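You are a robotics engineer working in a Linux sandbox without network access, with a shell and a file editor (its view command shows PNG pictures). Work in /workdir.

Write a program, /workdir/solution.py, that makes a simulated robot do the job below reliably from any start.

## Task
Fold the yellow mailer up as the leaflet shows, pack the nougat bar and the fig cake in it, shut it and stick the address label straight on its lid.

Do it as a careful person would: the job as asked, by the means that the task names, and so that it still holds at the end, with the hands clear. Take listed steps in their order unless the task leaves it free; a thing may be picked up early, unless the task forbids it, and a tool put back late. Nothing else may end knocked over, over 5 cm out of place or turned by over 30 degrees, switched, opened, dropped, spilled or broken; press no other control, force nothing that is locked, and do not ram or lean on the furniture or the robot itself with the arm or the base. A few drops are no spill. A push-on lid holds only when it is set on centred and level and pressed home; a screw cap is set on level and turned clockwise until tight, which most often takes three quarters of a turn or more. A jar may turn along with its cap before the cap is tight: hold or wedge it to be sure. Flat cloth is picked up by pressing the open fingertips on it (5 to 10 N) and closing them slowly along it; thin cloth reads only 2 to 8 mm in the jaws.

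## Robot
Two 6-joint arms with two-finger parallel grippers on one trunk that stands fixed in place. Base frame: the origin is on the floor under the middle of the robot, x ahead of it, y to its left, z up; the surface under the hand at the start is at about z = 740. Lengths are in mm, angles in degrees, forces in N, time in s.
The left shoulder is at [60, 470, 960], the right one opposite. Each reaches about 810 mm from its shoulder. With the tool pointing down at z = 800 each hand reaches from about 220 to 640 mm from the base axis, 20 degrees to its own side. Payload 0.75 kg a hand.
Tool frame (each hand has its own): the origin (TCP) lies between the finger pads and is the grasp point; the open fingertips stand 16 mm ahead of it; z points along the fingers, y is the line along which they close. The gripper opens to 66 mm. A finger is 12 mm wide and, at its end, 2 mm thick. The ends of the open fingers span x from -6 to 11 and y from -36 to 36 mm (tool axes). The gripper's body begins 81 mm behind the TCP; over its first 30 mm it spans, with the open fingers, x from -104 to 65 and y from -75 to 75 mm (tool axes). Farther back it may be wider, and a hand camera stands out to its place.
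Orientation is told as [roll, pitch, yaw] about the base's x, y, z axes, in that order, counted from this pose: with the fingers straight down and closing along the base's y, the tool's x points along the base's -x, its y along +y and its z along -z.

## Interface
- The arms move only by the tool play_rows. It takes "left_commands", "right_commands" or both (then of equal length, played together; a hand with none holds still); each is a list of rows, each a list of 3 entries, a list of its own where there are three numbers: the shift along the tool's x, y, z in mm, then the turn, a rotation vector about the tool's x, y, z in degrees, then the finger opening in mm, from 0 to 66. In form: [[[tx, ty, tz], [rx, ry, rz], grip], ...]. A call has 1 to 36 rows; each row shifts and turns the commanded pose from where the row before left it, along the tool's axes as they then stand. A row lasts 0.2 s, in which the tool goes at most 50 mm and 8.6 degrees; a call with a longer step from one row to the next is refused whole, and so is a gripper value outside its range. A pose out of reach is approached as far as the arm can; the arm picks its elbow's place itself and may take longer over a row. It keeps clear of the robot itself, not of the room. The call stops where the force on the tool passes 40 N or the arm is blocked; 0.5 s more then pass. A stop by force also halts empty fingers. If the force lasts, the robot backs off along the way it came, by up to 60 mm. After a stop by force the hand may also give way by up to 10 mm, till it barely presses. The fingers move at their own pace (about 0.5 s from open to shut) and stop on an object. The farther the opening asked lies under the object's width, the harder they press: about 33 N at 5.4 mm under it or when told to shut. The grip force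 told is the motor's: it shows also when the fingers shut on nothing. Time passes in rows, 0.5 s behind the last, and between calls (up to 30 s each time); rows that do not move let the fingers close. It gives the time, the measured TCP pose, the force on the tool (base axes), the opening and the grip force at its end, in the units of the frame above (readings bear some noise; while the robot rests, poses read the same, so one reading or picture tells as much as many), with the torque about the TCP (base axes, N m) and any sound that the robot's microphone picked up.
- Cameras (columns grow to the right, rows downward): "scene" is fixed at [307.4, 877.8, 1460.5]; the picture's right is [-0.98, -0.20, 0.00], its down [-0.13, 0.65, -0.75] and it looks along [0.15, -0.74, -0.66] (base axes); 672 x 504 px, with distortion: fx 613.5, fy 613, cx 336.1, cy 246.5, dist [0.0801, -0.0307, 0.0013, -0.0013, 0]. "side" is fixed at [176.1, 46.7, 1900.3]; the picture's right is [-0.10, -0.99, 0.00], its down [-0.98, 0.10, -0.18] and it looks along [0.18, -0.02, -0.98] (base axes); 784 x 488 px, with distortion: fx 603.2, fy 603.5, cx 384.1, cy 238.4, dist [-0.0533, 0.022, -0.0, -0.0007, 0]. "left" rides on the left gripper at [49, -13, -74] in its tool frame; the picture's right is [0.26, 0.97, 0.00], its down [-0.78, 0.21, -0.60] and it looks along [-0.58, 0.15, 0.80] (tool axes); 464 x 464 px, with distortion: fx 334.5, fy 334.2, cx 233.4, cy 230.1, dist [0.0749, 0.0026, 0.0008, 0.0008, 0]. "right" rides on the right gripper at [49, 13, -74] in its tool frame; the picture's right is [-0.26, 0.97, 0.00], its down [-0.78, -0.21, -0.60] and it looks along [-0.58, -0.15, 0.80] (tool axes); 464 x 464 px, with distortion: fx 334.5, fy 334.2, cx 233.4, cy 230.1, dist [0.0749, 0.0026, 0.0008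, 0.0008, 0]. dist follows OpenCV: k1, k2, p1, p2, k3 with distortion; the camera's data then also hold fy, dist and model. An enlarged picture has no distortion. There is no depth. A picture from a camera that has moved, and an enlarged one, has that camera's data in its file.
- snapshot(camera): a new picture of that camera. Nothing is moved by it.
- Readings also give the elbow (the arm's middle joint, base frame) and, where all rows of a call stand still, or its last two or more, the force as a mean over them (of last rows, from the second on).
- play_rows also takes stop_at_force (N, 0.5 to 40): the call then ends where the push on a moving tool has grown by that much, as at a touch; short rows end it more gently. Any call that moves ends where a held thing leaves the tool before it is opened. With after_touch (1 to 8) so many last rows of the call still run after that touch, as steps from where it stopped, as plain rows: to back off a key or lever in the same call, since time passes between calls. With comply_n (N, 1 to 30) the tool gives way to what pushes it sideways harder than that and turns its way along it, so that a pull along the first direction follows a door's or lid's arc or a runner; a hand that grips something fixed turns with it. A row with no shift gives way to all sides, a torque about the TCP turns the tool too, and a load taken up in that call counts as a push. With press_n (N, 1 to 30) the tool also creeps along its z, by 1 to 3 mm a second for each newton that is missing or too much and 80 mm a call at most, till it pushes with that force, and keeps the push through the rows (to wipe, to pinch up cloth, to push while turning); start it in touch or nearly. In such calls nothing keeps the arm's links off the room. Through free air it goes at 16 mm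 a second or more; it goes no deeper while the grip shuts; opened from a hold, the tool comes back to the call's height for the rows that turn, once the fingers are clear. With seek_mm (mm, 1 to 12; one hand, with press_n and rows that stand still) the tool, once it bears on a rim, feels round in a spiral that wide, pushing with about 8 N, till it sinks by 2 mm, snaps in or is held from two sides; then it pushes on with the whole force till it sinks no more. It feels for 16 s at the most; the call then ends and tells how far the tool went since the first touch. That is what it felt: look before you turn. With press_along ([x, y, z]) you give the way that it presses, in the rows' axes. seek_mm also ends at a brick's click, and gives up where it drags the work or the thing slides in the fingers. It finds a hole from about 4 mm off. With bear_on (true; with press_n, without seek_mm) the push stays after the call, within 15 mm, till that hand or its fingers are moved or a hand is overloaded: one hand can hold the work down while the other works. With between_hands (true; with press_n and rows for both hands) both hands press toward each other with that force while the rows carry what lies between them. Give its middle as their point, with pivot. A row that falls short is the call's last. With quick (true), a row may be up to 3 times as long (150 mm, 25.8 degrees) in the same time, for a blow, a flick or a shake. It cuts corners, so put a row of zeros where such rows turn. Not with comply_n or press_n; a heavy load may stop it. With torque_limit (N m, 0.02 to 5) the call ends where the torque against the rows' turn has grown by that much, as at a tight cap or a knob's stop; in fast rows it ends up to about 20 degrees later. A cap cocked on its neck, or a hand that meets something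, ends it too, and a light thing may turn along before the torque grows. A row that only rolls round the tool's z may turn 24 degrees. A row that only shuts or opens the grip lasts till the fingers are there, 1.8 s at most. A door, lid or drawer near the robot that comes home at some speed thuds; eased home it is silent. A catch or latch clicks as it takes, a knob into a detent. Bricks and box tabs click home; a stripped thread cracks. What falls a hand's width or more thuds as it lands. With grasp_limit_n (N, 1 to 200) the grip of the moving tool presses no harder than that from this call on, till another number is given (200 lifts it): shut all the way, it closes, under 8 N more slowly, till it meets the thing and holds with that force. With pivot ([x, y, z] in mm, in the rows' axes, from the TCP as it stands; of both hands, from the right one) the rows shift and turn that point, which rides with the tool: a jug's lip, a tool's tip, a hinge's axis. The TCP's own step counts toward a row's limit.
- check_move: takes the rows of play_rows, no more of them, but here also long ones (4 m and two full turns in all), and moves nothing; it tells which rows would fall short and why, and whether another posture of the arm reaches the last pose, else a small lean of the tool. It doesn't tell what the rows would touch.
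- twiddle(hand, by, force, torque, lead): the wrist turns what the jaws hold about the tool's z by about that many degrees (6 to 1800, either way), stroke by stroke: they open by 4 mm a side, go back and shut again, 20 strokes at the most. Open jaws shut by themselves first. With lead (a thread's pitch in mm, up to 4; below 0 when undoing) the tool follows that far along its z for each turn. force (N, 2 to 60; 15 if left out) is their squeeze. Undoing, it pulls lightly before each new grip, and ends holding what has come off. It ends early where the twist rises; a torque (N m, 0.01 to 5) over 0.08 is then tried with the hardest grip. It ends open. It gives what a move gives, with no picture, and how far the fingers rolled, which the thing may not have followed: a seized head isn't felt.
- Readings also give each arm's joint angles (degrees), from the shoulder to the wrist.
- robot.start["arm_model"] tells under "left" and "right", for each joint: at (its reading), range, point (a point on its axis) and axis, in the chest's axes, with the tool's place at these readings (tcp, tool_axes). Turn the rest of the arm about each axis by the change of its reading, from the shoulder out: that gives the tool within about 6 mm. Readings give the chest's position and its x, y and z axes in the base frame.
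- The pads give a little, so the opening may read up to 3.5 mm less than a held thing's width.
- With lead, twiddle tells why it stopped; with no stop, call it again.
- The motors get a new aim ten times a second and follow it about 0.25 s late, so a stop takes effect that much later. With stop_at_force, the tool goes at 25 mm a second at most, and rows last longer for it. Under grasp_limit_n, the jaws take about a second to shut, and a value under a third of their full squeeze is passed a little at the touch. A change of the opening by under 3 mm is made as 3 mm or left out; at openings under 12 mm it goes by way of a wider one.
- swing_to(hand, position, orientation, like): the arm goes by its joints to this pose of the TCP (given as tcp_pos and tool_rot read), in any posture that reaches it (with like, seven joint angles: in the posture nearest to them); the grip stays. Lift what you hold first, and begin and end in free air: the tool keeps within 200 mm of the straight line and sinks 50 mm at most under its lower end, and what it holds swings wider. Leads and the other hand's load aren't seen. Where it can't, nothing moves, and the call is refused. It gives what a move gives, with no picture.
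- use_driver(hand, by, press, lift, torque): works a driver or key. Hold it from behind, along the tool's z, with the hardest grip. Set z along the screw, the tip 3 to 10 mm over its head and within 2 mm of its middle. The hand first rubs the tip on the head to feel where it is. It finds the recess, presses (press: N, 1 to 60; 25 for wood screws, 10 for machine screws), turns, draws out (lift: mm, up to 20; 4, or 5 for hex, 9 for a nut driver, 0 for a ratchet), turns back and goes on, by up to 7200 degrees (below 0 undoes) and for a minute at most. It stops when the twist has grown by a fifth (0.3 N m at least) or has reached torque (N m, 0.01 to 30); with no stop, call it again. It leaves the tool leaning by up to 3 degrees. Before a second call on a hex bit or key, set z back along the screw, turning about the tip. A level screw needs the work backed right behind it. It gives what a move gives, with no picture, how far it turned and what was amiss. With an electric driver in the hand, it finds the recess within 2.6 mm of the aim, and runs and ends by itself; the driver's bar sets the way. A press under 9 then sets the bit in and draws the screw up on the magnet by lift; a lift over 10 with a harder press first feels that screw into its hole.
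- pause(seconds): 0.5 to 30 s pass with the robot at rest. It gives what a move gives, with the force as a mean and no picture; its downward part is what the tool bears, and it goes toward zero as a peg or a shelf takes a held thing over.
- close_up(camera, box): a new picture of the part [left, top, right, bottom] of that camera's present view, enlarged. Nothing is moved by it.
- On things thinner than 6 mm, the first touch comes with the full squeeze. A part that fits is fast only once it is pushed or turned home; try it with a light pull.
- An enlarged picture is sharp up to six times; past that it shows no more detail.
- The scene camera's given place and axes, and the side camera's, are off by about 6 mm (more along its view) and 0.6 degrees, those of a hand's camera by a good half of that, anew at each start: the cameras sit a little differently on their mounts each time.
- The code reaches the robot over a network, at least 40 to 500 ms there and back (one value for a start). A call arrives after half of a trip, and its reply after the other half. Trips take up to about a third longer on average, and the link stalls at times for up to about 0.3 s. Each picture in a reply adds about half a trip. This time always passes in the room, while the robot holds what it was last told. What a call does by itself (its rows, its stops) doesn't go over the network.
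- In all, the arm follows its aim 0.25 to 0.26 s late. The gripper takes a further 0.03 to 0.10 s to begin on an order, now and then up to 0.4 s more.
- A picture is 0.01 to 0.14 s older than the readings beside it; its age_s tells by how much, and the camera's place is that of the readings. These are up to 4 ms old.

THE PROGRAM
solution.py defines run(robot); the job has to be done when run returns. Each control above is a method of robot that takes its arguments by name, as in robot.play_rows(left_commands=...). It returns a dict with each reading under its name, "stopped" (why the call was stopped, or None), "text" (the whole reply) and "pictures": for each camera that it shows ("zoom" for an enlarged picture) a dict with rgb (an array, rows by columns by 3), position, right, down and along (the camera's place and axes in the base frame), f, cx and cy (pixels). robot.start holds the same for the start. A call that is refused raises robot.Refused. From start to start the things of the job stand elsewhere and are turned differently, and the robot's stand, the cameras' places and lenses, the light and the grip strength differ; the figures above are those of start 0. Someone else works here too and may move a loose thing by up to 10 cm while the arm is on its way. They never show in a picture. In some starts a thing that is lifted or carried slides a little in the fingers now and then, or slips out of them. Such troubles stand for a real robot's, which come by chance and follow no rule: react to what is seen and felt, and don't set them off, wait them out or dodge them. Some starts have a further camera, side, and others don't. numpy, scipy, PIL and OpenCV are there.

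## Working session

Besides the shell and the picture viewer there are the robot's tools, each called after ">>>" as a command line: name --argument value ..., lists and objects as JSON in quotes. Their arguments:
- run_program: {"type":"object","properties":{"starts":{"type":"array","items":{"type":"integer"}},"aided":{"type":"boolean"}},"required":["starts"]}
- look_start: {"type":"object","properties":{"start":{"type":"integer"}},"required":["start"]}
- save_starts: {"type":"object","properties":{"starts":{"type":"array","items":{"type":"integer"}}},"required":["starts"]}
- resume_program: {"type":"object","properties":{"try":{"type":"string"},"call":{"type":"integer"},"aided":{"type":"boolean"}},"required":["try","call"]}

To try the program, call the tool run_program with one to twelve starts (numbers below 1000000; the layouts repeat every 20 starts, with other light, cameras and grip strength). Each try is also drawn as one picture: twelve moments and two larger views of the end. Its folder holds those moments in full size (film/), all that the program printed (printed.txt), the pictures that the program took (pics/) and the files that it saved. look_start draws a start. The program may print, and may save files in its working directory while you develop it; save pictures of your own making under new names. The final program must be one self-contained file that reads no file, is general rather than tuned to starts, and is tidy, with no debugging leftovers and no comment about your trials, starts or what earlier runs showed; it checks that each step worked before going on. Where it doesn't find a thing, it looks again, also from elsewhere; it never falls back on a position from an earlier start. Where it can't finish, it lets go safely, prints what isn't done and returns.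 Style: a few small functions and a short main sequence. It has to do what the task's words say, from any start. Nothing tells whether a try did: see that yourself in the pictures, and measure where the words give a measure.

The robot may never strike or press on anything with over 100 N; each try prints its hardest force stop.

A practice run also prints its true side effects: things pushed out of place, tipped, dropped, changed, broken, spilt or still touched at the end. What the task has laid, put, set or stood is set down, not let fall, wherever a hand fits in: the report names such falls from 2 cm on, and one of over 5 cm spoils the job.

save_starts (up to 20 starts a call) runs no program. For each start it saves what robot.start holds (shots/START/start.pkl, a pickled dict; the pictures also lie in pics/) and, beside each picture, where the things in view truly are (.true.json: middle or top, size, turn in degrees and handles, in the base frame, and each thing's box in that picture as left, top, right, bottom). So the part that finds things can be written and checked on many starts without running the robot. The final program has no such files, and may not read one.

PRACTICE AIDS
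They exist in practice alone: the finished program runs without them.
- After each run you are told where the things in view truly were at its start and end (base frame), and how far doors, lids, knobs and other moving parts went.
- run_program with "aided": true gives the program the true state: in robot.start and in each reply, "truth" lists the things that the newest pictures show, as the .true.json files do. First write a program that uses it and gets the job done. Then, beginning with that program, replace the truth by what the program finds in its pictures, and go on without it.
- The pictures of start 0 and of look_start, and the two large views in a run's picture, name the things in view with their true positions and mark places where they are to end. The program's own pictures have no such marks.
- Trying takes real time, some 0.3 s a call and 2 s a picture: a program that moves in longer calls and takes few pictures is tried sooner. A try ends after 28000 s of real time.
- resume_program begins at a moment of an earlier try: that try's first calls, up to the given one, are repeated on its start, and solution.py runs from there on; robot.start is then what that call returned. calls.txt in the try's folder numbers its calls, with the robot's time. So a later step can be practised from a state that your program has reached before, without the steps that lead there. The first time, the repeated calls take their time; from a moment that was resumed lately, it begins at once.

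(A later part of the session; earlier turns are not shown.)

```bash
cd /workdir && cat dev/bot.py dev/harness.py exp/p0.py exp/e17.py build.sh last.sh
```

```text
def blend(A,B,t): return T(A[:3,3]+(B[:3,3]-A[:3,3])*t,A[:3,:3]@rv(logR(A[:3,:3].T@B[:3,:3])*t))
def gap(A,B): return np.linalg.norm(A[:3,3]-B[:3,3]),np.linalg.norm(logR(A[:3,:3].T@B[:3,:3]))
KP=np.array([2.8,3.6,6.5,1.,2.2,.25])
class Fail(Exception): pass
class Arms:
    def __init__(s,robot,rig):
        s.robot=robot; s.rig=rig; s.r=robot.start; s.log=[]; s.calls=0; s.strict=False; s.dry=False; s.moved=[]
        s.q={h:s.read(h) for h in HANDS}      # where the joints are meant to be
        s.sent={h:s.q[h].copy() for h in HANDS}  # what the motors were told
        s.grip={h:s.r[h+'_width'] for h in HANDS}
        s.lag={h:np.array([[.2,.85,.4,.3,.35,.3],[-.2,-1.45,-.55,-.3,-.45,-.3]]) for h in HANDS}
        s.way={h:np.zeros(6) for h in HANDS}; s.load={h:np.zeros(3) for h in HANDS}
    def told(s,h): return T(s.r[h+'_tcp_pos'],rpy2R(s.r[h+'_tool_rot']))
    def read(s,h):
        q=q6(s.r[h+'_joint angles']).astype(float); M=s.told(h); W=np.array([1,1,1,2,2,2.])
        J=jac(h,q); J[:3]*=np.pi/180; e=diff(M,fk(h,q),M[:3,3])
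        return q+np.linalg.lstsq(np.r_[J*W[:,None],np.eye(6)*2],np.r_[e*W,np.zeros(6)],rcond=None)[0]
    def at(s,h): return s.rig.tool(h,s.read(h))
    def aim(s,h): return s.rig.tool(h,s.q[h])
    def force(s,h): return np.array(s.r.get(h+'_mean force',s.r[h+'_force']))
    def send(s,Q,**k):
        """Q: hand -> [(motor angles, grip)] one per row"""
        n=len(next(iter(Q.values()))); i=0
        while i<n:
            rows={h:[] for h in Q}; last={h:s.sent[h] for h in Q}; index=[]
            while i<n:
                A={h:fk(h,last[h]) for h in Q}; B={h:fk(h,Q[h][i][0]) for h in Q}
                m=max(1,*[int(np.ceil(max(np.array(gap(A[h],B[h]))/[49,8.5]))) for h in Q])
                if index and len(index)+m>36: break
                for h in Q:
                    for j in range(m):
                        D=np.linalg.inv(blend(A[h],B[h],j/m))@blend(A[h],B[h],(j+1)/m)
                        rows[h].append([D[:3,3].tolist(),logR(D[:3,:3]).tolist(),float(Q[h][i][1])])
                    last[h]=Q[h][i][0]
                index+=[i]*m; i+=1
            s.r=s.robot.play_rows(**{h+'_commands':v for h,v in rows.items()},**k); s.calls+=1
            for h in Q: s.sent[h]=last[h]; s.grip[h]=Q[h][i-1][1]
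            why=s.r['stopped'] or ''
            if 'left the tool' in why:
                note('let go',s.calls,why[:32]); i=index[int(why.split('row ')[1].split()[0])-1]
                for h in Q: s.sent[h]=s.read(h)
            elif why or 'short' in s.r['text']:
                print('STOP',s.calls,why,[l for l in s.r['text'].split('\n') if 'short' in l])
                for h in Q: s.q[h]=s.read(h); s.sent[h]=s.q[h].copy(); s.load[h]=np.zeros(3)
                if s.strict: raise Fail('stopped')
                return False
        return True
    def run(s,Q,wait=0,**k):
        """Q: hand -> [(joint angles, grip)]; adds the lead that friction needs"""
        out={}; s.moved=list(Q)
        for h,P in Q.items():
            out[h]=[]; prev=s.q[h]
            for q,g,F in P+[P[-1]]*wait:
                if (q<QLO).any() or (q>QHI).any(): raise Fail('joint limit %s %s'%(h,q.round()))
                s.way[h]=np.clip(s.way[h]+(q-prev)/.25,-1,1); prev=q; w=s.way[h]
                out[h].append((q+s.lag[h][0]*(1+w)/2+s.lag[h][1]*(1-w)/2+jac(h,q)[:3].T@F/1000/KP,g)); s.load[h]=F
            s.q[h]=prev
        return s.send(out,**k)
    def plan(s,h,M,near):
        q=s.rig.joints(h,M,near)
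        if q is None: raise Fail('out of reach %s %s'%(h,M[:3,3].round()))
        return q
    def go(s,step=25,turn=7,wait=0,kw={},joint=False,**tg):
        W={}
        for h,v in tg.items():
            g=s.grip[h]; W[h]=[(s.aim(h),g,s.load[h])]
            for w in (v if isinstance(v,list) else [v]):
                F=np.zeros(3)
                if isinstance(w,tuple):
                    if len(w)>2: F=np.array(w[2],float)
                    w,g=w[:2]
                W[h].append((W[h][-1][0] if w is None else w,g,F))
        n=max(len(w) for w in W.values())
        for w in W.values(): w+=[w[-1]]*(n-len(w))
        Q={h:[] for h in W}; q={h:s.q[h] for h in W}; s.rowsof=[]
        for i in range(1,n):
            k=max(1,*[int(np.ceil(max(np.array(gap(w[i-1][0],w[i][0]))/[step,turn])-1e-3)) for w in W.values()],*[int(np.linalg.norm(w[i][2]-w[i-1][2])/6+.99) for w in W.values()])
            if joint:
                end={h:s.plan(h,w[i][0],None) for h,w in W.items()}
                k=max(k,*[int(np.abs(end[h]-q[h]).max()/turn) for h in W])
            s.rowsof+=[i-1]*k
            for h,w in W.items():
                q0=q[h]
                for j in range(1,k+1):
                    q[h]=q0+(end[h]-q0)*j/k if joint else s.plan(h,blend(w[i-1][0],w[i][0],j/k),q[h])
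                    Q[h].append((q[h],w[i][1],w[i-1][2]+(w[i][2]-w[i-1][2])*j/k))
        return s.run(Q,wait,**kw)
    def follow(s,box,fn,values,**k):
        W={}; s.states=[]
        for v in values:
            for h,w in fn(v).items(): W.setdefault(h,[]).append(w)
            s.states.append((box.B.copy(),dict(box.ang)))
        return s.go(**W,**k)
    def settle(s,*hands,tol=1.2,tries=4):
        for _ in range(tries):
            Q={}
            for h in hands:
                e=s.q[h]-s.read(h)
                if np.linalg.norm(s.at(h)[:3,3]-s.aim(h)[:3,3])<tol: continue
                t=s.sent[h]+e
                for j in range(6):
                    if abs(e[j])>.12 and e[j]*s.way[h][j]<=0:
                        s.way[h][j]=np.sign(e[j]); t[j]=s.q[h][j]+s.lag[h][int(e[j]<0),j]*.8
                Q[h]=[(t,s.grip[h])]
            if not Q: break
            s.send(Q)
    def show(s,h,tag=''):
        M=s.at(h); C=s.aim(h)
        note(tag,h[0],'#',s.calls,'aim',C[:3,3].round(1),'err',(M[:3,3]-C[:3,3]).round(1),'rot',logR(M[:3,:3]@C[:3,:3].T).round(1),'F',s.force(h),'w',s.r[h+'_width'],s.r[h+'_gripper_force'])
    def keep(s,cam,r,tag):
        s.calls+=1; p=next(iter(r['pictures'].values()))
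        s.log.append(dict(tag=tag,cam=cam,pic=p,r={k:v for k,v in s.r.items() if k not in('pictures','text')},truth=r.get('truth'),q={h:s.read(h) for h in HANDS},call=s.calls))
        if 'truth' in r: s.r['truth']=r['truth']
        return p
    def snap(s,cam,tag=''): return s.keep(cam,s.robot.snapshot(camera=cam),tag)
    def zoom(s,cam,P,tag='',margin=10):
        c=Cam(s.robot.start['pictures'][cam],s.rig.fixed.get(cam)); uv=c.project(P)
        lo=np.maximum(uv.min(0)-margin,0); hi=np.minimum(uv.max(0)+margin,[c.w,c.h])
        return s.keep(cam,s.robot.close_up(camera=cam,box=[*lo.tolist(),*hi.tolist()]),tag)
NOTES=open('notes.txt','w')
def note(*a): print(*a,file=NOTES,flush=True)
np.set_printoptions(precision=1,suppress=True,linewidth=200)
def tilted(h,tilt,az,roll):
    """tool leaning by tilt toward az (0: away from its shoulder), roll as the last joint's"""
    sg=SIDE[h]; d=Rz(sg*(az-58))@[1.,0,0]; z=np.cos(np.radians(tilt))*np.array([0,0,-1])+np.sin(np.radians(tilt))*d
    return frame(z,x=-d-[0,0,.3])@Rz(-sg*roll)
PARK={h:T([330,SIDE[h]*400,1000],tilted(h,0,0,-60)) for h in HANDS}
def calibrate(robot):
    fixed=[n for n in robot.start['pictures'] if n not in HANDS]
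    blank,score=find_blank([Cam(robot.start['pictures'][n]) for n in fixed])
    rig=Rig(robot.start,blank); a=Arms(robot,rig)
    a.go(joint=True,step=40,**PARK)
    B=box_pose(*blank); pts=xf(B,np.c_[EP,0*EP[:,0]])
    for n in fixed:
        i=rig.add_fixed(n,a.zoom(n,pts)); note(n,i['n'],i['all'],i['rms'],i['x'],i['sd'])
    mid=xf(B,[0,50,0])
    for h in HANDS:
        sg=SIDE[h]
        for k,(tilt,az,roll,dist) in enumerate(VIEWS):
            R=tilted(h,tilt,az,roll); look=R@[-.58,.15*sg,.8]
            p=mid-look*dist-R@[49,-13*sg,-74]; p[0]=np.clip(p[0],280,520); p[2]=max(p[2],830)
            while True:
                q=ik(h,T(p,R))
                if q is not None and q[1]<62 and q[2]>30: break
                p+=unit([60-p[0],sg*470-p[1],0])*10
            a.go(joint=True,step=40,wait=1,**{h:T(p,R)}); a.show(h); 
            i=rig.add_view(h,a.read(h),a.told(h),a.snap(h)); note('  ',a.q[h],i['n'],i['all'],i['x'],i['sd'])
            if k==1: rig.solve()
        a.go(joint=True,step=40,**{h:PARK[h]})
    r=rig.solve(); note('blank',rig.blank,r.cost,rig.arm)
    return rig,a
VIEWS=[(0,0,-30,380),(10,0,-100,340),(35,0,-125,300),(35,-50,-70,300),(-15,0,10,300),(40,55,70,300),(15,0,100,340),(30,0,150,260)]
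VERBOSE=True
class Tape:
    """development only: records calls, and replays an earlier try's replies up to a call"""
    def __init__(s,robot,resume):
        s.robot=robot; s.Refused=robot.Refused; s.tape=[]; s.old=[]; s.start=robot.start
        if resume:
            s.start,old=pickle.load(open('/workdir/runs/%s/tape.pkl'%resume[0],'rb')); s.old=old[:resume[1]]
    def __getattr__(s,name):
        def call(**k):
            i=len(s.tape)
            if i<len(s.old):
                assert s.old[i][0]==name,(i,name,s.old[i][0]); r=s.old[i][2]
            else:
                try: r=getattr(s.robot,name)(**k)
                except s.robot.Refused as e: note('REFUSED',e); raise
            s.tape.append((name,k,r)); return dict(r)
        return call
def run(robot):
    t=Tape(robot,RESUME)
    try: main(t)
    except Fail as e: print('FAIL',e); note('FAIL',e)
    finally: pickle.dump((t.start,t.tape),open('tape.pkl','wb'))
SHORT={'left inner wall':'innerL','right inner wall':'innerR','left wall top':'topL','right wall top':'topR','left outer wall':'outerL','right outer wall':'outerR','left back ear':'bearL','right back ear':'bearR','left front ear':'fearL','right front ear':'fearR','front wall':'front','back wall':'back','lid':'lid','tuck flap':'tuck','left lid wing':'wingL','right lid wing':'wingR'}
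def truth(r):
    t=r.get('truth') or []; ang={SHORT[x['name'][14:]]:x['now'] for x in t if 'now' in x}
    m=[x for x in t if x['name']=='yellow mailer']
    return (m[0]['centre'],m[0]['yaw'],m[0]['tilt']) if m else None,ang
def tr(a,tag=''):
    p,ang=truth(a.r); note(tag,'#',a.calls,'t',a.r['time'],p,' '.join('%s=%.0f'%(k,ang[k]) for k in PANELS if k in ang and abs(ang[k])>.6),[l for l in a.r['text'].split('\n') if 'sound' in l or 'click' in l] or '')
    if VERBOSE:
        for h in HANDS:
            if h in a.moved: a.show(h,'   ')
def peek(a,B,name,tag='',ang={},cam='side'):
    P=np.array(PANELS[name][3]); a.zoom(cam,xf(B@panel_frames(ang)[name],np.c_[P,0*P[:,0]]),margin=12); tr(a,tag)
def trueB(a,off=(3.5,-2.3)):
    p,_=truth(a.r); return box_pose(p[0][0]+off[0],p[0][1]+off[1],p[1])
def look(a,box,*names,hung=None):
    a.snap('side'); p,ang=truth(a.r)
    for n in names:
        if n not in ang: peek(a,box.B,n,ang=box.ang); ang.update(truth(a.r)[1])
    if hung:
        box.ang.update(ang); box.B=a.at(hung.v.near)@np.linalg.inv(hung.pose())@box.B; note('hung',box.B[:3,3],p); return
    if p is None: note('no box'); return
    B=trueB(a); note('   moved',(np.linalg.inv(box.B)@B)[:3,3],logR(box.B[:3,:3].T@B[:3,:3])); box.B=B; box.ang.update(ang)
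def prefix0(robot):
    rig,a=calibrate(robot); B=box_pose(*rig.blank); a.snap('side')
    Rl=lean(20,0,180); Rr=lean(20,180,0)
    two=lambda B,z:dict(left=(B@tip([-85,0,z],Rl),0),right=(B@tip([85,0,z],Rr),0))
    a.go(joint=True,step=40,**two(B,50))
    a.go(**two(B,10)); a.settle('left','right')
    a.go(step=6,**two(B,-2))
    B=box_pose(438,33,-90); a.go(step=4,turn=1,**two(B,-2)); tr(a,'slow')
    a.go(**two(B,50)); a.go(joint=True,step=40,**PARK); a.snap('side'); tr(a,'dragged')
    box=Box(trueB(a)); a.strict=True
    return a,box,Side(box,-1),Side(box,1)
def main(robot):
    a,box,L,R=prefix0(robot); flat=box_pose(390,30,-90)
    g=raise_front(a,L); crease_front(a,box,g,flat)
    gb=raise_back(a,R,g,flat); a.snap('scene'); a.snap('side'); tr(a,'walls')
    fold_ear(a,L,gb,'fear'); fold_ear(a,L,gb,'bear'); a.snap('right'); tr(a,'ears')
    fold_side(a,L,gb); a.snap('scene'); a.snap('right'); tr(a,'side')
#!/bin/bash
# usage: build.sh exp.py [try call]
cat dev/motion.py dev/kin.py dev/model.py dev/sense.py dev/bot.py dev/harness.py dev/task.py exp/p0.py $1 > solution.py
if [ -n "$2" ]; then echo "RESUME=('$2',$3)" >> solution.py; else echo "RESUME=None" >> solution.py; fi
python3 -m py_compile solution.py
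#!/bin/bash
# notes of the last run from the LAST line matching the pattern
d=$(ls -d runs/* | tail -1); echo $d; n=$(grep -n "${1:-^blank}" $d/notes.txt | tail -1 | cut -d: -f1); tail -n +$((n+1)) $d/notes.txt | uniq | sed 's/ \([lr]\) # [0-9]* aim.*err/\1/; s/ rot \[[^]]*\]//; s/ t [0-9.]* / /; s/\.0\([],]\)/\1/g; s/ wingR=1\b//; s/ [a-zA-Z]*=-\?1\b//g; s/  */ /g' | cut -c1-200 | sed ':a;N;$!ba;s/\n \([lr] \[\)/ | \1/g'
```

```bash
cd /workdir && cat dev/motion.py dev/kin.py dev/model.py dev/sense.py
```

```text
import numpy as np, pickle, cv2
from scipy.spatial.transform import Rotation as Rot
R0=np.diag([-1.,1,-1])
HANDS=('left','right')
def rpy2R(r): return Rot.from_euler('xyz',r,degrees=True).as_matrix()@R0
def R2rpy(R): return Rot.from_matrix(R@R0).as_euler('xyz',degrees=True).tolist()
def rv(v): return Rot.from_rotvec(np.array(v,float),degrees=True).as_matrix()
def logR(R): return Rot.from_matrix(R).as_rotvec(degrees=True)
def unit(v): v=np.array(v,float); return v/np.linalg.norm(v)
def T(p,R):
    M=np.eye(4); M[:3,:3]=R; M[:3,3]=p; return M
def frame(z,y=None,x=None):
    z=unit(z)
    if y is not None:
        x=unit(np.cross(y,z)); y=np.cross(z,x)
    else:
        y=unit(np.cross(z,x)); x=np.cross(y,z)
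    return np.array([x,y,z]).T
class Bot:
    def __init__(s,robot):
        s.robot=robot; s.r=robot.start; s.log=[]
        s.cmd={h:s.read(h) for h in HANDS}
        s.grip={h:s.r[h+'_width'] for h in HANDS}
    def read(s,h): return T(s.r[h+'_tcp_pos'],rpy2R(s.r[h+'_tool_rot']))
    def swing(s,h,M,**k):
        s.r=s.robot.swing_to(hand=h,position=[float(v) for v in M[:3,3]],orientation=R2rpy(M[:3,:3]),**k); s.cmd[h]=M.copy(); return s.r
    def play(s,paths,**k):
        """paths: hand -> list of (pose, grip), one per row"""
        n=len(next(iter(paths.values())))
        for i in range(0,n,36):
            a={}
            for h,P in paths.items():
                rows=[]
                for M,g in P[i:i+36]:
                    D=np.linalg.inv(s.cmd[h])@M
                    rows.append([D[:3,3].tolist(),logR(D[:3,:3]).tolist(),float(g)]); s.cmd[h]=M.copy(); s.grip[h]=g
                a[h+'_commands']=rows
            s.r=s.robot.play_rows(**a,**k)
            if s.r['stopped']:
                print('STOPPED',s.r['stopped']); break
        return s.r
    def go(s,step=40,turn=8,wait=0,kw={},**tg):
        """tg: hand -> pose | (pose,grip) | list of these"""
        W={}
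        for h,v in tg.items():
            v=v if isinstance(v,list) else [v]; g=s.grip[h]; W[h]=[(s.cmd[h],g)]
            for w in v:
                if isinstance(w,tuple): w,g=w
                W[h].append((w,g))
        n=max(len(w) for w in W.values())
        for w in W.values(): w+= [w[-1]]*(n-len(w))
        P={h:[] for h in W}
        for i in range(1,n):
            k=1
            for w in W.values():
                A,B=w[i-1][0],w[i][0]
                k=max(k,int(np.ceil(max(np.linalg.norm(B[:3,3]-A[:3,3])/step,np.linalg.norm(logR(A[:3,:3].T@B[:3,:3]))/turn))))
            for h,w in W.items():
                A,B=w[i-1][0],w[i][0]; d=logR(A[:3,:3].T@B[:3,:3])
                for j in range(1,k+1): P[h].append((T(A[:3,3]+(B[:3,3]-A[:3,3])*j/k,A[:3,:3]@rv(d*j/k)),w[i][1]))
        for h in P: P[h]+=[P[h][-1]]*wait
        return s.play(P,**kw)
    def show(s,h,tag=''):
        M=s.read(h); C=s.cmd[h]
        print(tag,h[0],'t',s.r['time'],'cmd',C[:3,3].round(1),'err',(M[:3,3]-C[:3,3]).round(1),'rot',logR(M[:3,:3]@C[:3,:3].T).round(1),'F',s.r.get(h+'_mean force',s.r[h+'_force']),'w',s.r[h+'_width'])
    def snap(s,cam,tag=''):
        r=s.robot.snapshot(camera=cam); p=r['pictures'][cam]
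        s.log.append(dict(tag=tag,cam=cam,pic=p,r={k:v for k,v in s.r.items() if k not in('pictures','text')},truth=r.get('truth'),cmd={h:s.cmd[h].copy() for h in HANDS}))
        return p
    def zoom(s,cam,X,half,tag=''):
        p=s.robot.start['pictures'][cam]; d=np.array(X,float)-p['position']; z=d@p['along']; h=half*p['f']/z
        c=p['cx']+p['f']*(d@p['right'])/z,p['cy']+p['f']*(d@p['down'])/z
        H,W=p['rgb'].shape[:2]
        r=s.robot.close_up(camera=cam,box=[float(max(0,c[0]-h*W/H)),float(max(0,c[1]-h)),float(min(W,c[0]+h*W/H)),float(min(H,c[1]+h))])
        s.log.append(dict(tag=tag,cam=cam+'zoom',pic=r['pictures']['zoom'],r={k:v for k,v in s.r.items() if k not in('pictures','text')},truth=r.get('truth'),cmd={h:s.cmd[h].copy() for h in HANDS}))
        return r
    def save(s): pickle.dump((s.robot.start,s.log),open('log.pkl','wb'))
SIDE={'left':1,'right':-1}
QLO=np.array([-175,-104,2,-175,-105,-175.]); QHI=np.array([175,70,178,175,126,175.])
def Rz(a): c,s=np.cos(np.radians(a)),np.sin(np.radians(a)); return np.array([[c,-s,0],[s,c,0],[0,0,1]])
def Ry(a): c,s=np.cos(np.radians(a)),np.sin(np.radians(a)); return np.array([[c,0,s],[0,1,0],[-s,0,c]])
def Rx(a): c,s=np.cos(np.radians(a)),np.sin(np.radians(a)); return np.array([[1,0,0],[0,c,-s],[0,s,c]])
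L1=np.hypot(60,300); OFF=np.degrees(np.arctan2(60,300)); L2=300.; L3=199.7
def chain(h,q):
    sg=SIDE[h]; S=np.array([60,sg*470,960.])
    A=Rz(-sg*q[0]); B=A@Ry(q[1]); E=S+B@[60,0,300]; C=B@Ry(q[2]); W=E+C[:,2]*L2
    D=C@Rz(-sg*q[3]); R=D@Ry(q[4])@Rz(-sg*q[5])
    return T(W+R[:,2]*L3,R),[S,S,E,W,W,W],[-sg*A[:,2],A[:,1],A[:,1],-sg*C[:,2],D[:,1],-sg*R[:,2]]
def fk(h,q): return chain(h,q)[0]
def jac(h,q):
    M,P,A=chain(h,q)
    return np.array([np.r_[np.cross(a,M[:3,3]-p),a] for p,a in zip(P,A)]).T
def ik(h,M,near=None):
    sg=SIDE[h]; w=M[:3,3]-M[:3,2]*L3-[60,sg*470,960.]
    q1=-sg*np.degrees(np.arctan2(w[1],w[0])); r=np.hypot(w[0],w[1]); d=np.linalg.norm(w)
    c=(d*d-L1*L1-L2*L2)/(2*L1*L2)
    if abs(c)>1: return None
    bend=np.arccos(c); up=np.arctan2(r,w[2])-np.arctan2(L2*np.sin(bend),L1+L2*np.cos(bend))
    q2=np.degrees(up)-OFF; q3=np.degrees(bend)+OFF
    G=(Rz(-sg*q1)@Ry(q2+q3)).T@M[:3,:3]
    a=np.degrees(np.arctan2(G[1,2],G[0,2])); b=np.degrees(np.arccos(np.clip(G[2,2],-1,1))); c=np.degrees(np.arctan2(G[2,1],-G[2,0]))
    q=np.array([q1,q2,q3,-sg*a,b,-sg*c])
    if near is not None:
        o=np.array([q1,q2,q3,-sg*a+180,-b,-sg*c+180])
        for v in (q,o): v[[3,5]]=near[[3,5]]+(v[[3,5]]-near[[3,5]]+180)%360-180
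        if np.abs(o-near).sum()<np.abs(q-near).sum(): q=o
    return q
def q6(v): return np.array(v)[[0,1,3,4,5,6]]
TABLE=740.
THICK=2.8
def mirror(P): return [(-x,y) for x,y in P[::-1]]
def both(P): return P+mirror(P)
# name: (parent, hinge point, hinge axis, outline counter-clockwise in the flat blank)
PANELS={'base':(None,None,None,both([(98.2,-59),(98.2,59)])),
 'front':('base',(0,-59),(-1,0),both([(0,-108.5),(5,-109.8),(8.7,-113.5),(10,-118.5),(95,-118.5),(95,-59)])),
 'back':('base',(0,59),(1,0),both([(95,59),(95,118)])),
 'lid':('back',(0,118),(1,0),both([(87,118),(87,232.5)])),
 'tuck':('lid',(0,232.5),(1,0),both([(82.3,232.5),(82.3,264.5),(80.8,272.2),(76.4,278.6),(70,283),(62.3,284.5)]))}
for _s,_n in ((1,'R'),(-1,'L')):
    _m=(lambda P:P) if _s>0 else mirror
    _ear=[(95,62),(145.7,62),(149.7,66),(149.7,99.5),(124,113.7),(95,115.5)]
    PANELS.update({
     'outer'+_n:('base',(_s*98.2,0),(0,-_s),_m([(98.2,-60.4),(157.2,-60.4),(157.2,60.4),(98.2,60.4)])),
     'top'+_n:('outer'+_n,(_s*157.2,0),(0,-_s),_m([(157.2,-56.2),(164,-56.2),(164,56.2),(157.2,56.2)])),
     'inner'+_n:('top'+_n,(_s*164,0),(0,-_s),_m([(164,-56.2),(220.6,-53),(220.6,53),(164,56.2)])),
     'bear'+_n:('back',(_s*95,0),(0,-_s),_m(_ear)),
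     'fear'+_n:('front',(_s*95,0),(0,-_s),_m([(x,-y) for x,y in _ear[::-1]])),
     'wing'+_n:('lid',(_s*87,0),(0,-_s),_m([(87,119.5),(95,121.5),(104,126.5),(113,134.5),(123,147),(136.5,167.5),(136.5,207),(87,225)]))})
def panel_frames(ang):
    F={'base':np.eye(4)}
    for n,(par,pt,ax,_) in PANELS.items():
        if par:
            R=rv(np.array([*ax,0.])*ang.get(n,0)); c=np.array([*pt,THICK/2]); F[n]=F[par]@T(c-R@c,R)
    return F
def box_pose(x,y,yaw): return T([x,y,TABLE],Rz(yaw))
def xf(M,P): return np.asarray(P,float)@M[:3,:3].T+M[:3,3]
class Cam:
    def __init__(s,p,pose=None):
        s.rgb=p['rgb']; s.h,s.w=s.rgb.shape[:2]
        s.f=np.array([p['f'],p.get('fy',p['f'])]); s.c=np.array([p['cx'],p['cy']]); s.dist=np.array(p.get('dist',np.zeros(5)),float)
        u,_,v=np.linalg.svd(np.array([p['right'],p['down'],p['along']]).T)
        s.told=T(p['position'],u@v); s.pose=s.told if pose is None else pose
    def project(s,P,pose=None):
        M=s.pose if pose is None else pose
        X=(np.asarray(P,float)-M[:3,3])@M[:3,:3]; z=np.maximum(X[...,2],1e-3)
        x,y=np.clip(X[...,0]/z,-2,2),np.clip(X[...,1]/z,-2,2); r=x*x+y*y; k1,k2,p1,p2,k3=s.dist
        m=np.minimum(r,1.3); g=1+k1*m+k2*m*m+k3*m**3
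        return np.stack([x*g+2*p1*x*y+p2*(r+2*x*x),y*g+p1*(r+2*y*y)+2*p2*x*y],-1)*s.f+s.c
    def rays(s,uv):
        K=np.array([[s.f[0],0,s.c[0]],[0,s.f[1],s.c[1]],[0,0,1]])
        n=cv2.undistortPoints(np.asarray(uv,float).reshape(-1,1,2),K,s.dist)[:,0]
        return np.c_[n,np.ones(len(n))]@s.pose[:3,:3].T
    def on_plane(s,uv,z):
        d=s.rays(uv); return s.pose[:3,3]+d*((z-s.pose[2,3])/d[:,2])[:,None]
def sample(im,uv):
    uv=np.asarray(uv,np.float32)
    return cv2.remap(im,uv[...,0],uv[...,1],cv2.INTER_LINEAR,borderMode=cv2.BORDER_REPLICATE)
def yellowness(c):
    c=np.asarray(c,np.float32); return (np.minimum(c[...,0],c[...,1])-c[...,2])/(c.sum(-1)+40)
def edge_points(step=5):
    out=[]
    for n,(_,_,_,P) in PANELS.items():
        P=np.array(P,float)
        for a,b in zip(P,np.roll(P,-1,0)):
            L=np.linalg.norm(b-a)
            if L<4: continue
            t=(b-a)/L; k=max(1,int((L-3)/step))
            for i in range(k): out.append((n,a+(b-a)*(i+.5)/k,t))
    return np.array([o[0] for o in out]),np.array([o[1] for o in out]),np.array([o[2] for o in out])
EN,EP,ET=edge_points()
def _free():
    out=EP+np.c_[ET[:,1],-ET[:,0]]*4
    return np.array([all(cv2.pointPolygonTest(np.array(v[3],np.float32),(float(p[0]),float(p[1])),False)<0 for v in PANELS.values()) for p in out])
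FLAT=_free()
def flat_edges(cam,B,pose,reach):
    """matches the flat blank's outline to the picture: points, image normals, found places"""
    n3=np.c_[ET[FLAT,1],-ET[FLAT,0],np.zeros(FLAT.sum())]@B[:3,:3].T
    P=xf(B,np.c_[EP[FLAT],np.zeros(FLAT.sum())])
    facing=((pose[:3,3]-P)*n3).sum(1)>0
    P[:,2]+=np.where(facing,0,THICK)
    uv=cam.project(P,pose); t=cam.project(P+np.cross([0,0,1],n3),pose)-uv
    n=np.c_[t[:,1],-t[:,0]]; n/=np.linalg.norm(n,axis=1)[:,None]+1e-9
    n*=np.sign(((cam.project(P+n3,pose)-uv)*n).sum(1))[:,None]
    s=np.arange(-reach-4,reach+4.1,.5)
    C=sample(cam.rgb.astype(np.float32),uv[:,None]+n[:,None]*s[None,:,None])
    Y=C[...,0]-C[...,2]*.7-C[...,1]*.3
    k=6; g=Y[:,:-4]-Y[:,4:]; g=g[:,k-2:-(k-2)]
    ins=C[:,:-2*k]; outs=C[:,2*k:]
    ok=(yellowness(ins)>.2)&(outs[...,1]>outs[...,0]*1.1)&(outs[...,1]>22)
    g0=np.where(ok,g,0); i=(g0/(1+(s[k:-k]/(reach*1.5))**2)).argmax(1); r=np.arange(len(i))
    w=np.clip(g[r[:,None],np.clip(i[:,None]+np.arange(-3,4),0,g.shape[1]-1)],0,None)**2
    d=s[k:-k][i]+(w*np.arange(-3,4)*.5).sum(1)/(w.sum(1)+1e-6)
    q=uv+n*d[:,None]
    good=(g0[r,i]>10)&(q>4).all(1)&(q[:,0]<cam.w-5)&(q[:,1]<cam.h-5)&(((P-pose[:3,3])@pose[:3,2])>30)
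    return P[good],n[good],q[good],good
def nudge(M,x,c=None):
    c=M[:3,3] if c is None else c; R=rv(x[3:6]); return T(c-R@c+x[:3],R)@M
def fit_camera(cam,B,pose,reaches=(30,20,10,5,3),sig=(15,4),pivot=None):
    from scipy.optimize import least_squares
    x=np.zeros(6); W=np.repeat(1/np.array(sig,float),3)
    for reach in reaches:
        P,n,q,good=flat_edges(cam,B,nudge(pose,x,pivot),reach)
        sc=max(.4,reach/6)
        f=lambda x:np.r_[((cam.project(P,nudge(pose,x,pivot))-q)*n).sum(1)/sc,x*W]
        s=least_squares(f,x,loss='cauchy',max_nfev=20); x=s.x
    e=s.fun[:-6]*sc
    cov=np.linalg.inv(s.jac.T@s.jac+1e-9*np.eye(6))
    return nudge(pose,x,pivot),dict(n=int((abs(e)<1).sum()),all=len(e),rms=float(np.median(abs(e))) if len(e) else 9,sd=np.sqrt(np.diag(cov)),e=e,good=good,x=x,cov=cov)
def draw(cam,B,ang={},pose=None,im=None,s=1):
    im=cv2.resize(cam.rgb[...,::-1],None,fx=s,fy=s) if im is None else im
    F=panel_frames(ang)
    for n,v in PANELS.items():
        P=np.array(v[3]+v[3][:1],float); P=np.concatenate([np.linspace(a,b,8) for a,b in zip(P,P[1:])])
        uv=(cam.project(xf(B@F[n],np.c_[P,np.full(len(P),THICK)]),pose)+.5)*s-.5
        cv2.polylines(im,[np.round(uv*16).astype(np.int32)],False,(255,0,255),1,cv2.LINE_AA,4)
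    return im
from scipy.optimize import least_squares
def find_blank(cams,px=5.):
    """coarse pose of the flat blank from the fixed cameras"""
    X,Y=np.meshgrid(np.arange(-150,950,px),np.arange(-550,650,px),indexing='ij')
    P=np.stack([X,Y,0*X+TABLE+THICK],-1); vote=np.zeros(X.shape,np.float32)
    for c in cams:
        uv=c.project(P); C=sample(cv2.GaussianBlur(c.rgb,(0,0),1),uv).astype(np.float32)
        seen=(uv>0).all(-1)&(uv[...,0]<c.w)&(uv[...,1]<c.h)
        vote+=seen*((yellowness(C)>.24)*1.-((C[...,1]>C[...,0]*1.25)&(C[...,1]>35)))
    best=(-1e9,); k=int(310/px)
    for yaw in range(0,360,3):
        t=np.zeros((2*k+1,2*k+1),np.float32)
        for v in PANELS.values():
            q=np.array(v[3])@Rz(yaw)[:2,:2].T/px+k
            cv2.fillPoly(t,[np.round(q[:,::-1]*16).astype(np.int32)],1,shift=4)
        m=cv2.matchTemplate(vote,t,cv2.TM_CCORR); i,j=np.unravel_index(m.argmax(),m.shape)
        if m[i,j]>best[0]: best=(m[i,j],X[i+k,j+k],Y[i+k,j+k],yaw)
    return np.array(best[1:],float),best[0]*px*px
def sag(h,q):
    M,P,A=chain(h,q); pts=[(P[1]+P[2])/2,(P[2]+P[3])/2,P[3]+M[:3,2]*85]
    return np.array([sum(np.cross(p-P[j],[0,0,-.0085])@A[j] for p in pts[k:]) for j,k in enumerate((0,0,1,2,2,2))])
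ARM_SD=np.r_[1.5,1.5,1.5,4,2,3, 0,.08,.08,.2,.3,0, 6,6,6,.5,.5,.5, 3,3,3,.35,.35,.35]
def diff(A,B,c):
    E=A@np.linalg.inv(B); return np.r_[xf(E,c)-c,logR(E[:3,:3])]
def pose6(x): return T(x[:3],rv(x[3:6]))
class Rig:
    """where the hands and cameras truly are, given their readings"""
    def __init__(s,start,blank):
        s.arm={h:np.zeros(24) for h in HANDS}; s.blank=blank
        s.fixed={n:Cam(p).told for n,p in start['pictures'].items() if n not in HANDS}; s.told=dict(s.fixed)
        s.views=[]; s.fixed_views=[]
    def tool(s,h,q,x=None,g=None):
        x=s.arm[h] if x is None else x
        g=sag(h,q) if g is None else g
        return nudge(fk(h,q+x[:6]+x[6:12]*g),x[12:18],np.array([350,0,800.]))
    def joints(s,h,M,near=None):
        N=M
        for _ in range(4):
            q=ik(h,N,near)
            if q is None: return None
            near=q; N=N@np.linalg.inv(s.tool(h,q))@M
        return ik(h,N,near)
    def camera(s,h,q,mount,x=None,g=None):
        x=s.arm[h] if x is None else x
        return s.tool(h,q,x,g)@nudge(mount,x[18:24])
    def solve(s):
        def res(y):
            B=box_pose(*y[:3]); o=[y[3:27],y[27:51]]; x={'left':y[3:27]*ARM_SD,'right':y[27:51]*ARM_SD}
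            for h,q,g,mount,rel,c,W in s.views:
                o.append(W@diff(np.linalg.inv(B)@s.camera(h,q,mount,x[h],g),rel,c))
            for n,rel in s.fixed_views:
                o.append(diff(B@rel,s.told[n],s.told[n][:3,3])/[8,8,10,.6,.6,.6])
            return np.concatenate(o)
        y=np.r_[s.blank,s.arm['left']/(ARM_SD+1e-9),s.arm['right']/(ARM_SD+1e-9)]
        r=least_squares(res,y,loss='soft_l1',f_scale=2,max_nfev=12); y=r.x
        s.blank=y[:3]; s.arm={'left':y[3:27]*ARM_SD,'right':y[27:51]*ARM_SD}
        for n,rel in s.fixed_views: s.fixed[n]=box_pose(*y[:3])@rel
        return r
    def add_fixed(s,n,pic):
        c=Cam(pic); B=box_pose(*s.blank); k=c.f[0]/600
        pose,i=fit_camera(c,B,s.fixed[n],reaches=(12*k,8*k,5,3,3),sig=(20,1.5),pivot=B[:3,3])
        s.fixed_views.append((n,np.linalg.inv(B)@pose)); return i
    def add_view(s,h,q,M,pic):
        c=Cam(pic); mount=np.linalg.inv(M)@c.told; B=box_pose(*s.blank); Bi=np.linalg.inv(B)
        pose,i=fit_camera(c,B,s.camera(h,q,mount),pivot=M[:3,3],reaches=(30,20,10,5,3),sig=(20,5))
        if i['n']>40 and i['n']>.8*i['all']:
            A=np.kron(np.eye(2),Bi[:3,:3]); cov=A@i['cov']@A.T+np.diag([.5,.5,.5,.1,.1,.1])**2
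            s.views.append((h,q,sag(h,q),mount,Bi@pose,xf(Bi,M[:3,3]),np.linalg.cholesky(np.linalg.inv(cov)).T))
        return i
```

```bash
cd /workdir && cat dev/clear.py dev/dry.py tmp/t.py tmp/sheet.py tmp/lib.py; ./last.sh '^wall'
```

```text
from scipy.spatial import ConvexHull, cKDTree
def _box(x,y,z): return np.array([[a,b,c] for a in x for b in y for c in z],float)
def parts(h,w):
    P={}
    for s in (1,-1):
        f=[(x,s*(w/2+y),z) for z,xs,t in ((15,(-3,8),2),(-38,(-24,21),24),(-55,(-28,29),26)) for x in xs for y in (0,t)]
        P['finger%+d'%s]=np.array(f,float)
        P['root%+d'%s]=_box((-21,21),(s*(w/2+3),s*(w/2+28)),(-55,-78))
    P['rail']=_box((-28,22),(-76,76),(-77,-100))
    P['motor']=_box((-40,14),(-25,25),(-87,-137))
    P['cam']=_box((22,64),(-13*SIDE[h]-10,-13*SIDE[h]+10),(-73,-95))
    P['dummy']=np.array([(x,y,z) for x,z in ((-40,-117),(-62,-116),(-105,-97),(-115,-120),(-72,-139),(-40,-135)) for y in (-22,22)],float)
    P['wrist']=_box((-30,30),(-30,30),(-137,-230))
    return P
_C={}
def _surf(V,d):
    H=ConvexHull(V); o=[]
    for s in H.simplices:
        a,b,c=V[s]; n=int(max(np.linalg.norm(a-b),np.linalg.norm(a-c),np.linalg.norm(b-c))/d)+1
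        o+=[a+(b-a)*i/n+(c-a)*j/n for i in range(n+1) for j in range(n+1-i)]
    o=np.array(o); return o[np.unique(np.round(o/d*1.6),axis=0,return_index=True)[1]]
def hand_pts(h,w):
    k=(h,round(w))
    if k not in _C:
        P=parts(h,round(w)); S={n:np.r_[V,_surf(V,3 if 'fing' in n else 6)] for n,V in P.items()}
        _C[k]=np.concatenate(list(S.values())),np.concatenate([[n]*len(v) for n,v in S.items()])
    return _C[k]
def arm_pts(h,M):
    q=ik(h,M)
    if q is None: return np.zeros((0,3))
    _,P,_=chain(h,q); return np.linspace(P[3],P[2],16)
def poly_dist(P,poly):
    A=np.array(poly,float); Bv=np.roll(A,-1,0); D=Bv-A
    t=np.clip(((P[:,None]-A)*D).sum(-1)/((D*D).sum(-1)+1e-9),0,1); d=np.linalg.norm(P[:,None]-A-t[...,None]*D,axis=-1).min(1)
    cr=((A[:,1]>P[:,None,1])!=(Bv[:,1]>P[:,None,1]))&(P[:,None,0]<A[:,0]+(P[:,None,1]-A[:,1])*D[:,0]/(D[:,1]+1e-12))
    return np.where(cr.sum(1)%2,-d,d)
def card_gaps(h,M,w,B,ang,near=8):
    P,N=hand_pts(h,w); W=xf(M,P); out=[]
    for n,F in panel_frames(ang).items():
        L=xf(np.linalg.inv(B@F),W); dz=np.abs(L[:,2]-THICK/2)-THICK/2; k=np.nonzero(dz<near)[0]
        if not len(k): continue
        e=poly_dist(L[k,:2],PANELS[n][3]); d=np.where(e>0,np.hypot(e,np.maximum(dz[k],0)),dz[k])
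        i=d.argmin()
        if d[i]<near: out.append('%s/%s:%.0f'%(n,N[k[i]],d[i]))
    return out
def plate_gap(h,M,w):
    W=xf(M,hand_pts(h,w)[0]); return np.hypot(np.maximum(W[:,0]-172,0),np.maximum(W[:,2]-845,0)).min()
def hands_gap(Ml,wl,Mr,wr):
    A,na=hand_pts('left',wl); Bp,nb=hand_pts('right',wr); A=xf(Ml,A); Bp=xf(Mr,Bp)
    d,j=cKDTree(Bp).query(A,distance_upper_bound=80); i=d.argmin()
    best=(d[i],na[i]+'/'+nb[j[i]]) if np.isfinite(d[i]) else (80,'')
    fa,fb=arm_pts('left',Ml),arm_pts('right',Mr)
    for X,Y,r in ((fa,Bp,35),(fb,A,35),(fa,fb,70)):
        if len(X) and len(Y):
            e=cKDTree(Y).query(X)[0].min()-r
            if e<best[0]: best=(e,'forearm')
    return best
def report(B,ang,tag='',near=8,**hands):
    s=[str(tag)]
    for h,(M,w) in hands.items():
        q=ik(h,M); bad=q is None or (q<QLO+4).any() or (q>QHI-4).any() or abs(q[4])<15
        W=xf(M,hand_pts(h,w)[0])
        s.append('%s%s %s pl%.0f zmin%.0f %s'%(h[0].upper(),'!!' if bad else '',None if q is None else q.round().astype(int),min(99,plate_gap(h,M,w)),W[:,2].min()-TABLE,' '.join(card_gaps(h,M,w,B,ang,near))))
    if len(hands)==2: s.append('hands %.0f %s'%hands_gap(*hands['left'],*hands['right']))
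    print(' | '.join(s))
def render(B,ang,hands={},eye=(-.3,.6,.75),size=420,span=420,mid=None,extra=[]):
    z=-unit(eye); x=unit(np.cross(z,[0,0,1]) if abs(z[2])<.999 else [0,-1,0]); y=np.cross(z,x); Rv=np.array([x,y,z])
    mid=xf(B,[0,20,60]) if mid is None else np.array(mid); k=size/span
    im=np.full((size,size,3),(120,130,70),np.uint8); Z=np.full((size,size),1e9); gx,gy=np.meshgrid(np.arange(size),np.arange(size))
    def face(V,col,edge=False):
        U=(V-mid)@Rv.T; U[:,:2]=U[:,:2]*k+size/2; n=np.cross(V[1]-V[0],V[-1]-V[0]); 
        if len(V)>3: n=sum(np.cross(V[i]-V[0],V[i+1]-V[0]) for i in range(1,len(V)-1))
        n=n/(np.linalg.norm(n)+1e-9); nv=Rv@n
        if abs(nv[2])<.02: return
        m=np.zeros((size,size),np.uint8); pts=np.round(U[:,:2]).astype(np.int32); cv2.fillPoly(m,[pts],1)
        if edge: cv2.polylines(m,[pts],True,2)
        d=U[0,2]-((gx-U[0,0])*nv[0]+(gy-U[0,1])*nv[1])/k/nv[2]; s=(m>0)&(d<Z+(m==2)*.5); Z[s]=d[s]
        im[s]=np.array(col)*(.5+.5*abs(n@unit([.3,.5,.8]))); im[s&(m==2)]=(0,60,90)
    for n,F in panel_frames(ang).items():
        P=np.array(PANELS[n][3]); face(xf(B@F,np.c_[P,np.full(len(P),THICK/2)]),(40,210,250),True)
    solids=[(xf(M,V),(200,120,120) if h=='left' else (120,120,220)) for h,(M,w) in hands.items() for V in parts(h,w).values()]
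    for V,col in solids+[(_box((60,172),(-400,400),(820,845)),(60,60,60))]+extra:
        for s in ConvexHull(V).simplices: face(V[s],col)
    return im
def sheet(ims,cols=3,name='a.png'):
    ims=list(ims); ims+=[ims[0]*0]*(-len(ims)%cols); cv2.imwrite(name,np.vstack([np.hstack(ims[i:i+cols]) for i in range(0,len(ims),cols)]))
class IdealRig:
    def tool(s,h,q): return fk(h,q)
    def joints(s,h,M,near=None): return ik(h,M,near)
class Dry(Arms):
    """kinematic dry run: prints the least gaps of each call"""
    def __init__(s,box):
        s.rig=IdealRig(); s.box=box; s.calls=0; s.q={h:ik(h,PARK[h]) for h in HANDS}; s.grip={h:66 for h in HANDS}; s.load={h:np.zeros(3) for h in HANDS}
        s.states=None; s.ims=[]; s.r={'left_gripper_force':30,'right_gripper_force':30,'text':''}; s.eye=(-.5,.6,.7); s.near=6; s.quiet=False; s.dry=True
    def read(s,h): return s.q[h]
    def settle(s,*a,**k): pass
    def show(s,*a): pass
    def snap(s,*a): pass
    def zoom(s,*a,**k): pass
    def run(s,Q,wait=0,**k):
        s.calls+=1; n=len(next(iter(Q.values()))); G={}; pl=99; fd=99; hg=(99,''); zm={h:99 for h in Q}; qs={h:np.array([r[0] for r in Q[h]]) for h in Q}
        for i in range(n):
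            for h in Q: s.q[h],s.grip[h],s.load[h]=Q[h][i]
            if s.quiet: continue
            B,ang=(s.box.B,s.box.ang) if s.states is None else s.states[s.rowsof[i]]
            if s.states is not None and i+1<n and s.rowsof[i+1]==s.rowsof[i]: continue
            M={h:fk(h,s.q[h]) for h in HANDS}
            for h in HANDS:
                w=s.grip[h]
                for g in card_gaps(h,M[h],w,B,ang,s.near):
                    if h not in Q and 'finger' in g: continue
                    a,b=g.split(':'); a=h[0].upper()+':'+a; G[a]=min(G.get(a,99),int(b))
                if h in Q: pl=min(pl,plate_gap(h,M[h],w)); zm[h]=min(zm[h],xf(M[h],hand_pts(h,w)[0])[:,2].min()-TABLE)
            W=np.r_[xf(M['right'],hand_pts('right',s.grip['right'])[0]),arm_pts('right',M['right'])-[0,0,40]]
            fd=min(fd,np.hypot(np.maximum(W[:,1]+200,0),np.maximum(W[:,2]-817,0)).min())
            hg=min(hg,hands_gap(M['left'],s.grip['left'],M['right'],s.grip['right']))
        s.states=None
        if s.quiet: return True
        o=['#%d n%d'%(s.calls,n)]
        for h in Q:
            q=qs[h]; bad=(q<QLO+3).any() or (q>QHI-3).any() or (abs(q[:,4])<13).any()
            o.append('%s%s%s z%.0f'%(h[0].upper(),'!!' if bad else '',str(q[-1].round().astype(int)).replace('  ',' '),zm[h])+(' j5min %.0f j2max %.0f'%(abs(q[:,4]).min(),q[:,1].max()) if bad else ''))
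        if 'right' in Q and fd<45: o.append('FEEDER %.0f'%fd)
        if pl<40: o.append('PLATE %.0f'%pl)
        if hg[0]<30: o.append('HANDS %.0f %s'%hg)
        print(' '.join(o),' '.join('%s:%d'%kv for kv in G.items()))
        return True
    def pic(s,eye=None,**k): s.ims.append(render(s.box.B,s.box.ang,{h:(fk(h,s.q[h]),s.grip[h]) for h in HANDS},eye or s.eye,**{'size':340,**k}))
def tr(a,tag=''):
    if not a.quiet: print('   --',tag)
def look(a,box,*k,**kw): pass
def note(*a): pass
exec(open('/workdir/tmp/lib.py').read())
box=Box(box_pose(425,30,-90)); a=Dry(box); L=Side(box,-1); R=Side(box,1); a.quiet=True; flat=box_pose(390,30,-90)
g=raise_front(a,L);  crease_front(a,box,g,flat);  gb=raise_back(a,R,g,flat); box.ang['front']=74
fold_ear(a,L,gb,'fear'); fold_ear(a,L,gb,'bear'); a.quiet=False; fold_side(a,L,gb)
import sys,cv2,numpy as np,glob
d=sorted(glob.glob('/workdir/runs/*'))[-1] if sys.argv[1]=='-' else '/workdir/runs/'+sys.argv[1]
fs=[f for f in sorted(glob.glob(d+'/pics/*.png')) if any(k in f.split('/')[-1] for k in sys.argv[2].split(','))]
cols=int(sys.argv[3]); S=int(sys.argv[4]); lo=int(sys.argv[5]) if len(sys.argv)>5 else 0; hi=int(sys.argv[6]) if len(sys.argv)>6 else 999
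ims=[]
for f in fs[lo:hi]:
    im=cv2.imread(f); im=cv2.resize(im,(S,int(S*im.shape[0]/im.shape[1])),interpolation=cv2.INTER_AREA); im=(255*(im/255.)**.7).astype(np.uint8)
    cv2.putText(im,f.split('/')[-1][:-4],(3,12),0,.45,(255,255,255),1); ims.append(im)
H=max(i.shape[0] for i in ims); ims=[np.pad(i,((0,H-i.shape[0]),(0,0),(0,0))) for i in ims]; ims+=[ims[0]*0]*(-len(ims)%cols)
cv2.imwrite('/workdir/tmp/a.png',np.vstack([np.hstack(ims[i:i+cols]) for i in range(0,len(ims),cols)]))
import os
os.chdir('/workdir/tmp')
for f in ('motion','kin','model','sense','bot','harness','task'): exec(open('/workdir/dev/%s.py'%f).read())
exec(open('/workdir/dev/clear.py').read())
exec(open('/workdir/dev/dry.py').read())
runs/041_start11
 r [-1.9 -0.5 -2. ] F [5.7 0.2 7. ] w 2.4 32.1
 moved [-0.9 1.1 0. ] [0. 0. 0.]
up # 116 ([441, 27, 741], -86, 0) back=90 outerL=90 topL=32 innerL=9 bearL=90 fearL=94  | l [ 3.7 3.8 -0.7] F [-7.2 11.9 2.2] w 0.0 24.9
 moved [0. 0. 0.] [0. 0. 0.]
over # 119 ([440, 27, 741], -86, 0) front=68 back=91 outerL=90 topL=35 innerL=10 bearL=90 fearL=95  | l [3.6 4.6 0.4] F [0.8 1. 5.7] w 66.0 0.6
upright # 121 ([443, 28, 741], -87, 0) front=91 back=91 outerL=90 topL=51 innerL=12 bearL=90 fearL=90  | l [1.8 1.8 0.5] F [-6. 12.2 5.7] w 33.3 0.4
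flat # 123 ([444, 28, 741], -87, 0) front=92 back=91 outerL=90 topL=68 innerL=31 bearL=90 fearL=90  | l [ 3.1 -0.9 6.4] F [-10. 10.6 15.7] w 28.2 4.6
locked # 125 ([444, 28, 741], -87, 0) front=90 back=91 outerL=88 innerL=42 bearL=89 fearL=89  | l [ 2.6 -3.2 5.9] F [-4.1 5.9 7. ] w 27.5 2.1
swung # 127 ([445, 30, 741], -89, 0) front=85 back=91 outerL=87 innerL=38 bearL=89 fearL=89  | l [-0.2 -1.8 4.5] F [ 0.6 -2.7 -1. ] w 45.6 1.2
let go 129 stopped in row 5 (left hand): th
rolled # 130 ([448, 26, 741], -89, 0) front=86 back=91 outerL=90 innerL=63 bearL=90 fearL=90  | l [0.2 1. 2.8] F [-10.2 11.5 5.3] w 14.6 10.0
home # 132 ([449, 26, 741], -89, 0) front=86 back=91 outerL=90 topL=98 innerL=62 bearL=90 fearL=90  | l [ 0.7 -0.4 3.6] F [-8.9 10.7 4.6] w 14.3 31.6
squeezed # 134 ([449, 26, 741], -89, 0) front=86 back=91 outerL=89 topL=98 innerL=62 bearL=90 fearL=90  | l [ 0.7 -0.4 3.6] F [-9.6 10.8 5.2] w 14.3 31.9
pressed # 135 ([449, 26, 741], -89, 0) front=86 back=91 outerL=89 topL=98 innerL=62 bearL=90 fearL=90  | l [ 0.8 -0.3 3.7] F [-4.1 6. 18. ] w 14.3 32.2
open # 136 ([448, 29, 742], -89, 0) front=86 back=91 outerL=89 topL=96 innerL=61 bearL=90 fearL=89  | l [ -3.1 2.9 -10.5] F [ 0.9 -0.7 6.9] w 30.6 0.9
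side # 139 ([447, 31, 742], -90, 0) back=92 outerL=51 topL=57 innerL=34 fearL=74  | l [0.1 1.2 0.2] F [ 0.1 0.8 -5.8] w 30.3 0.1
```

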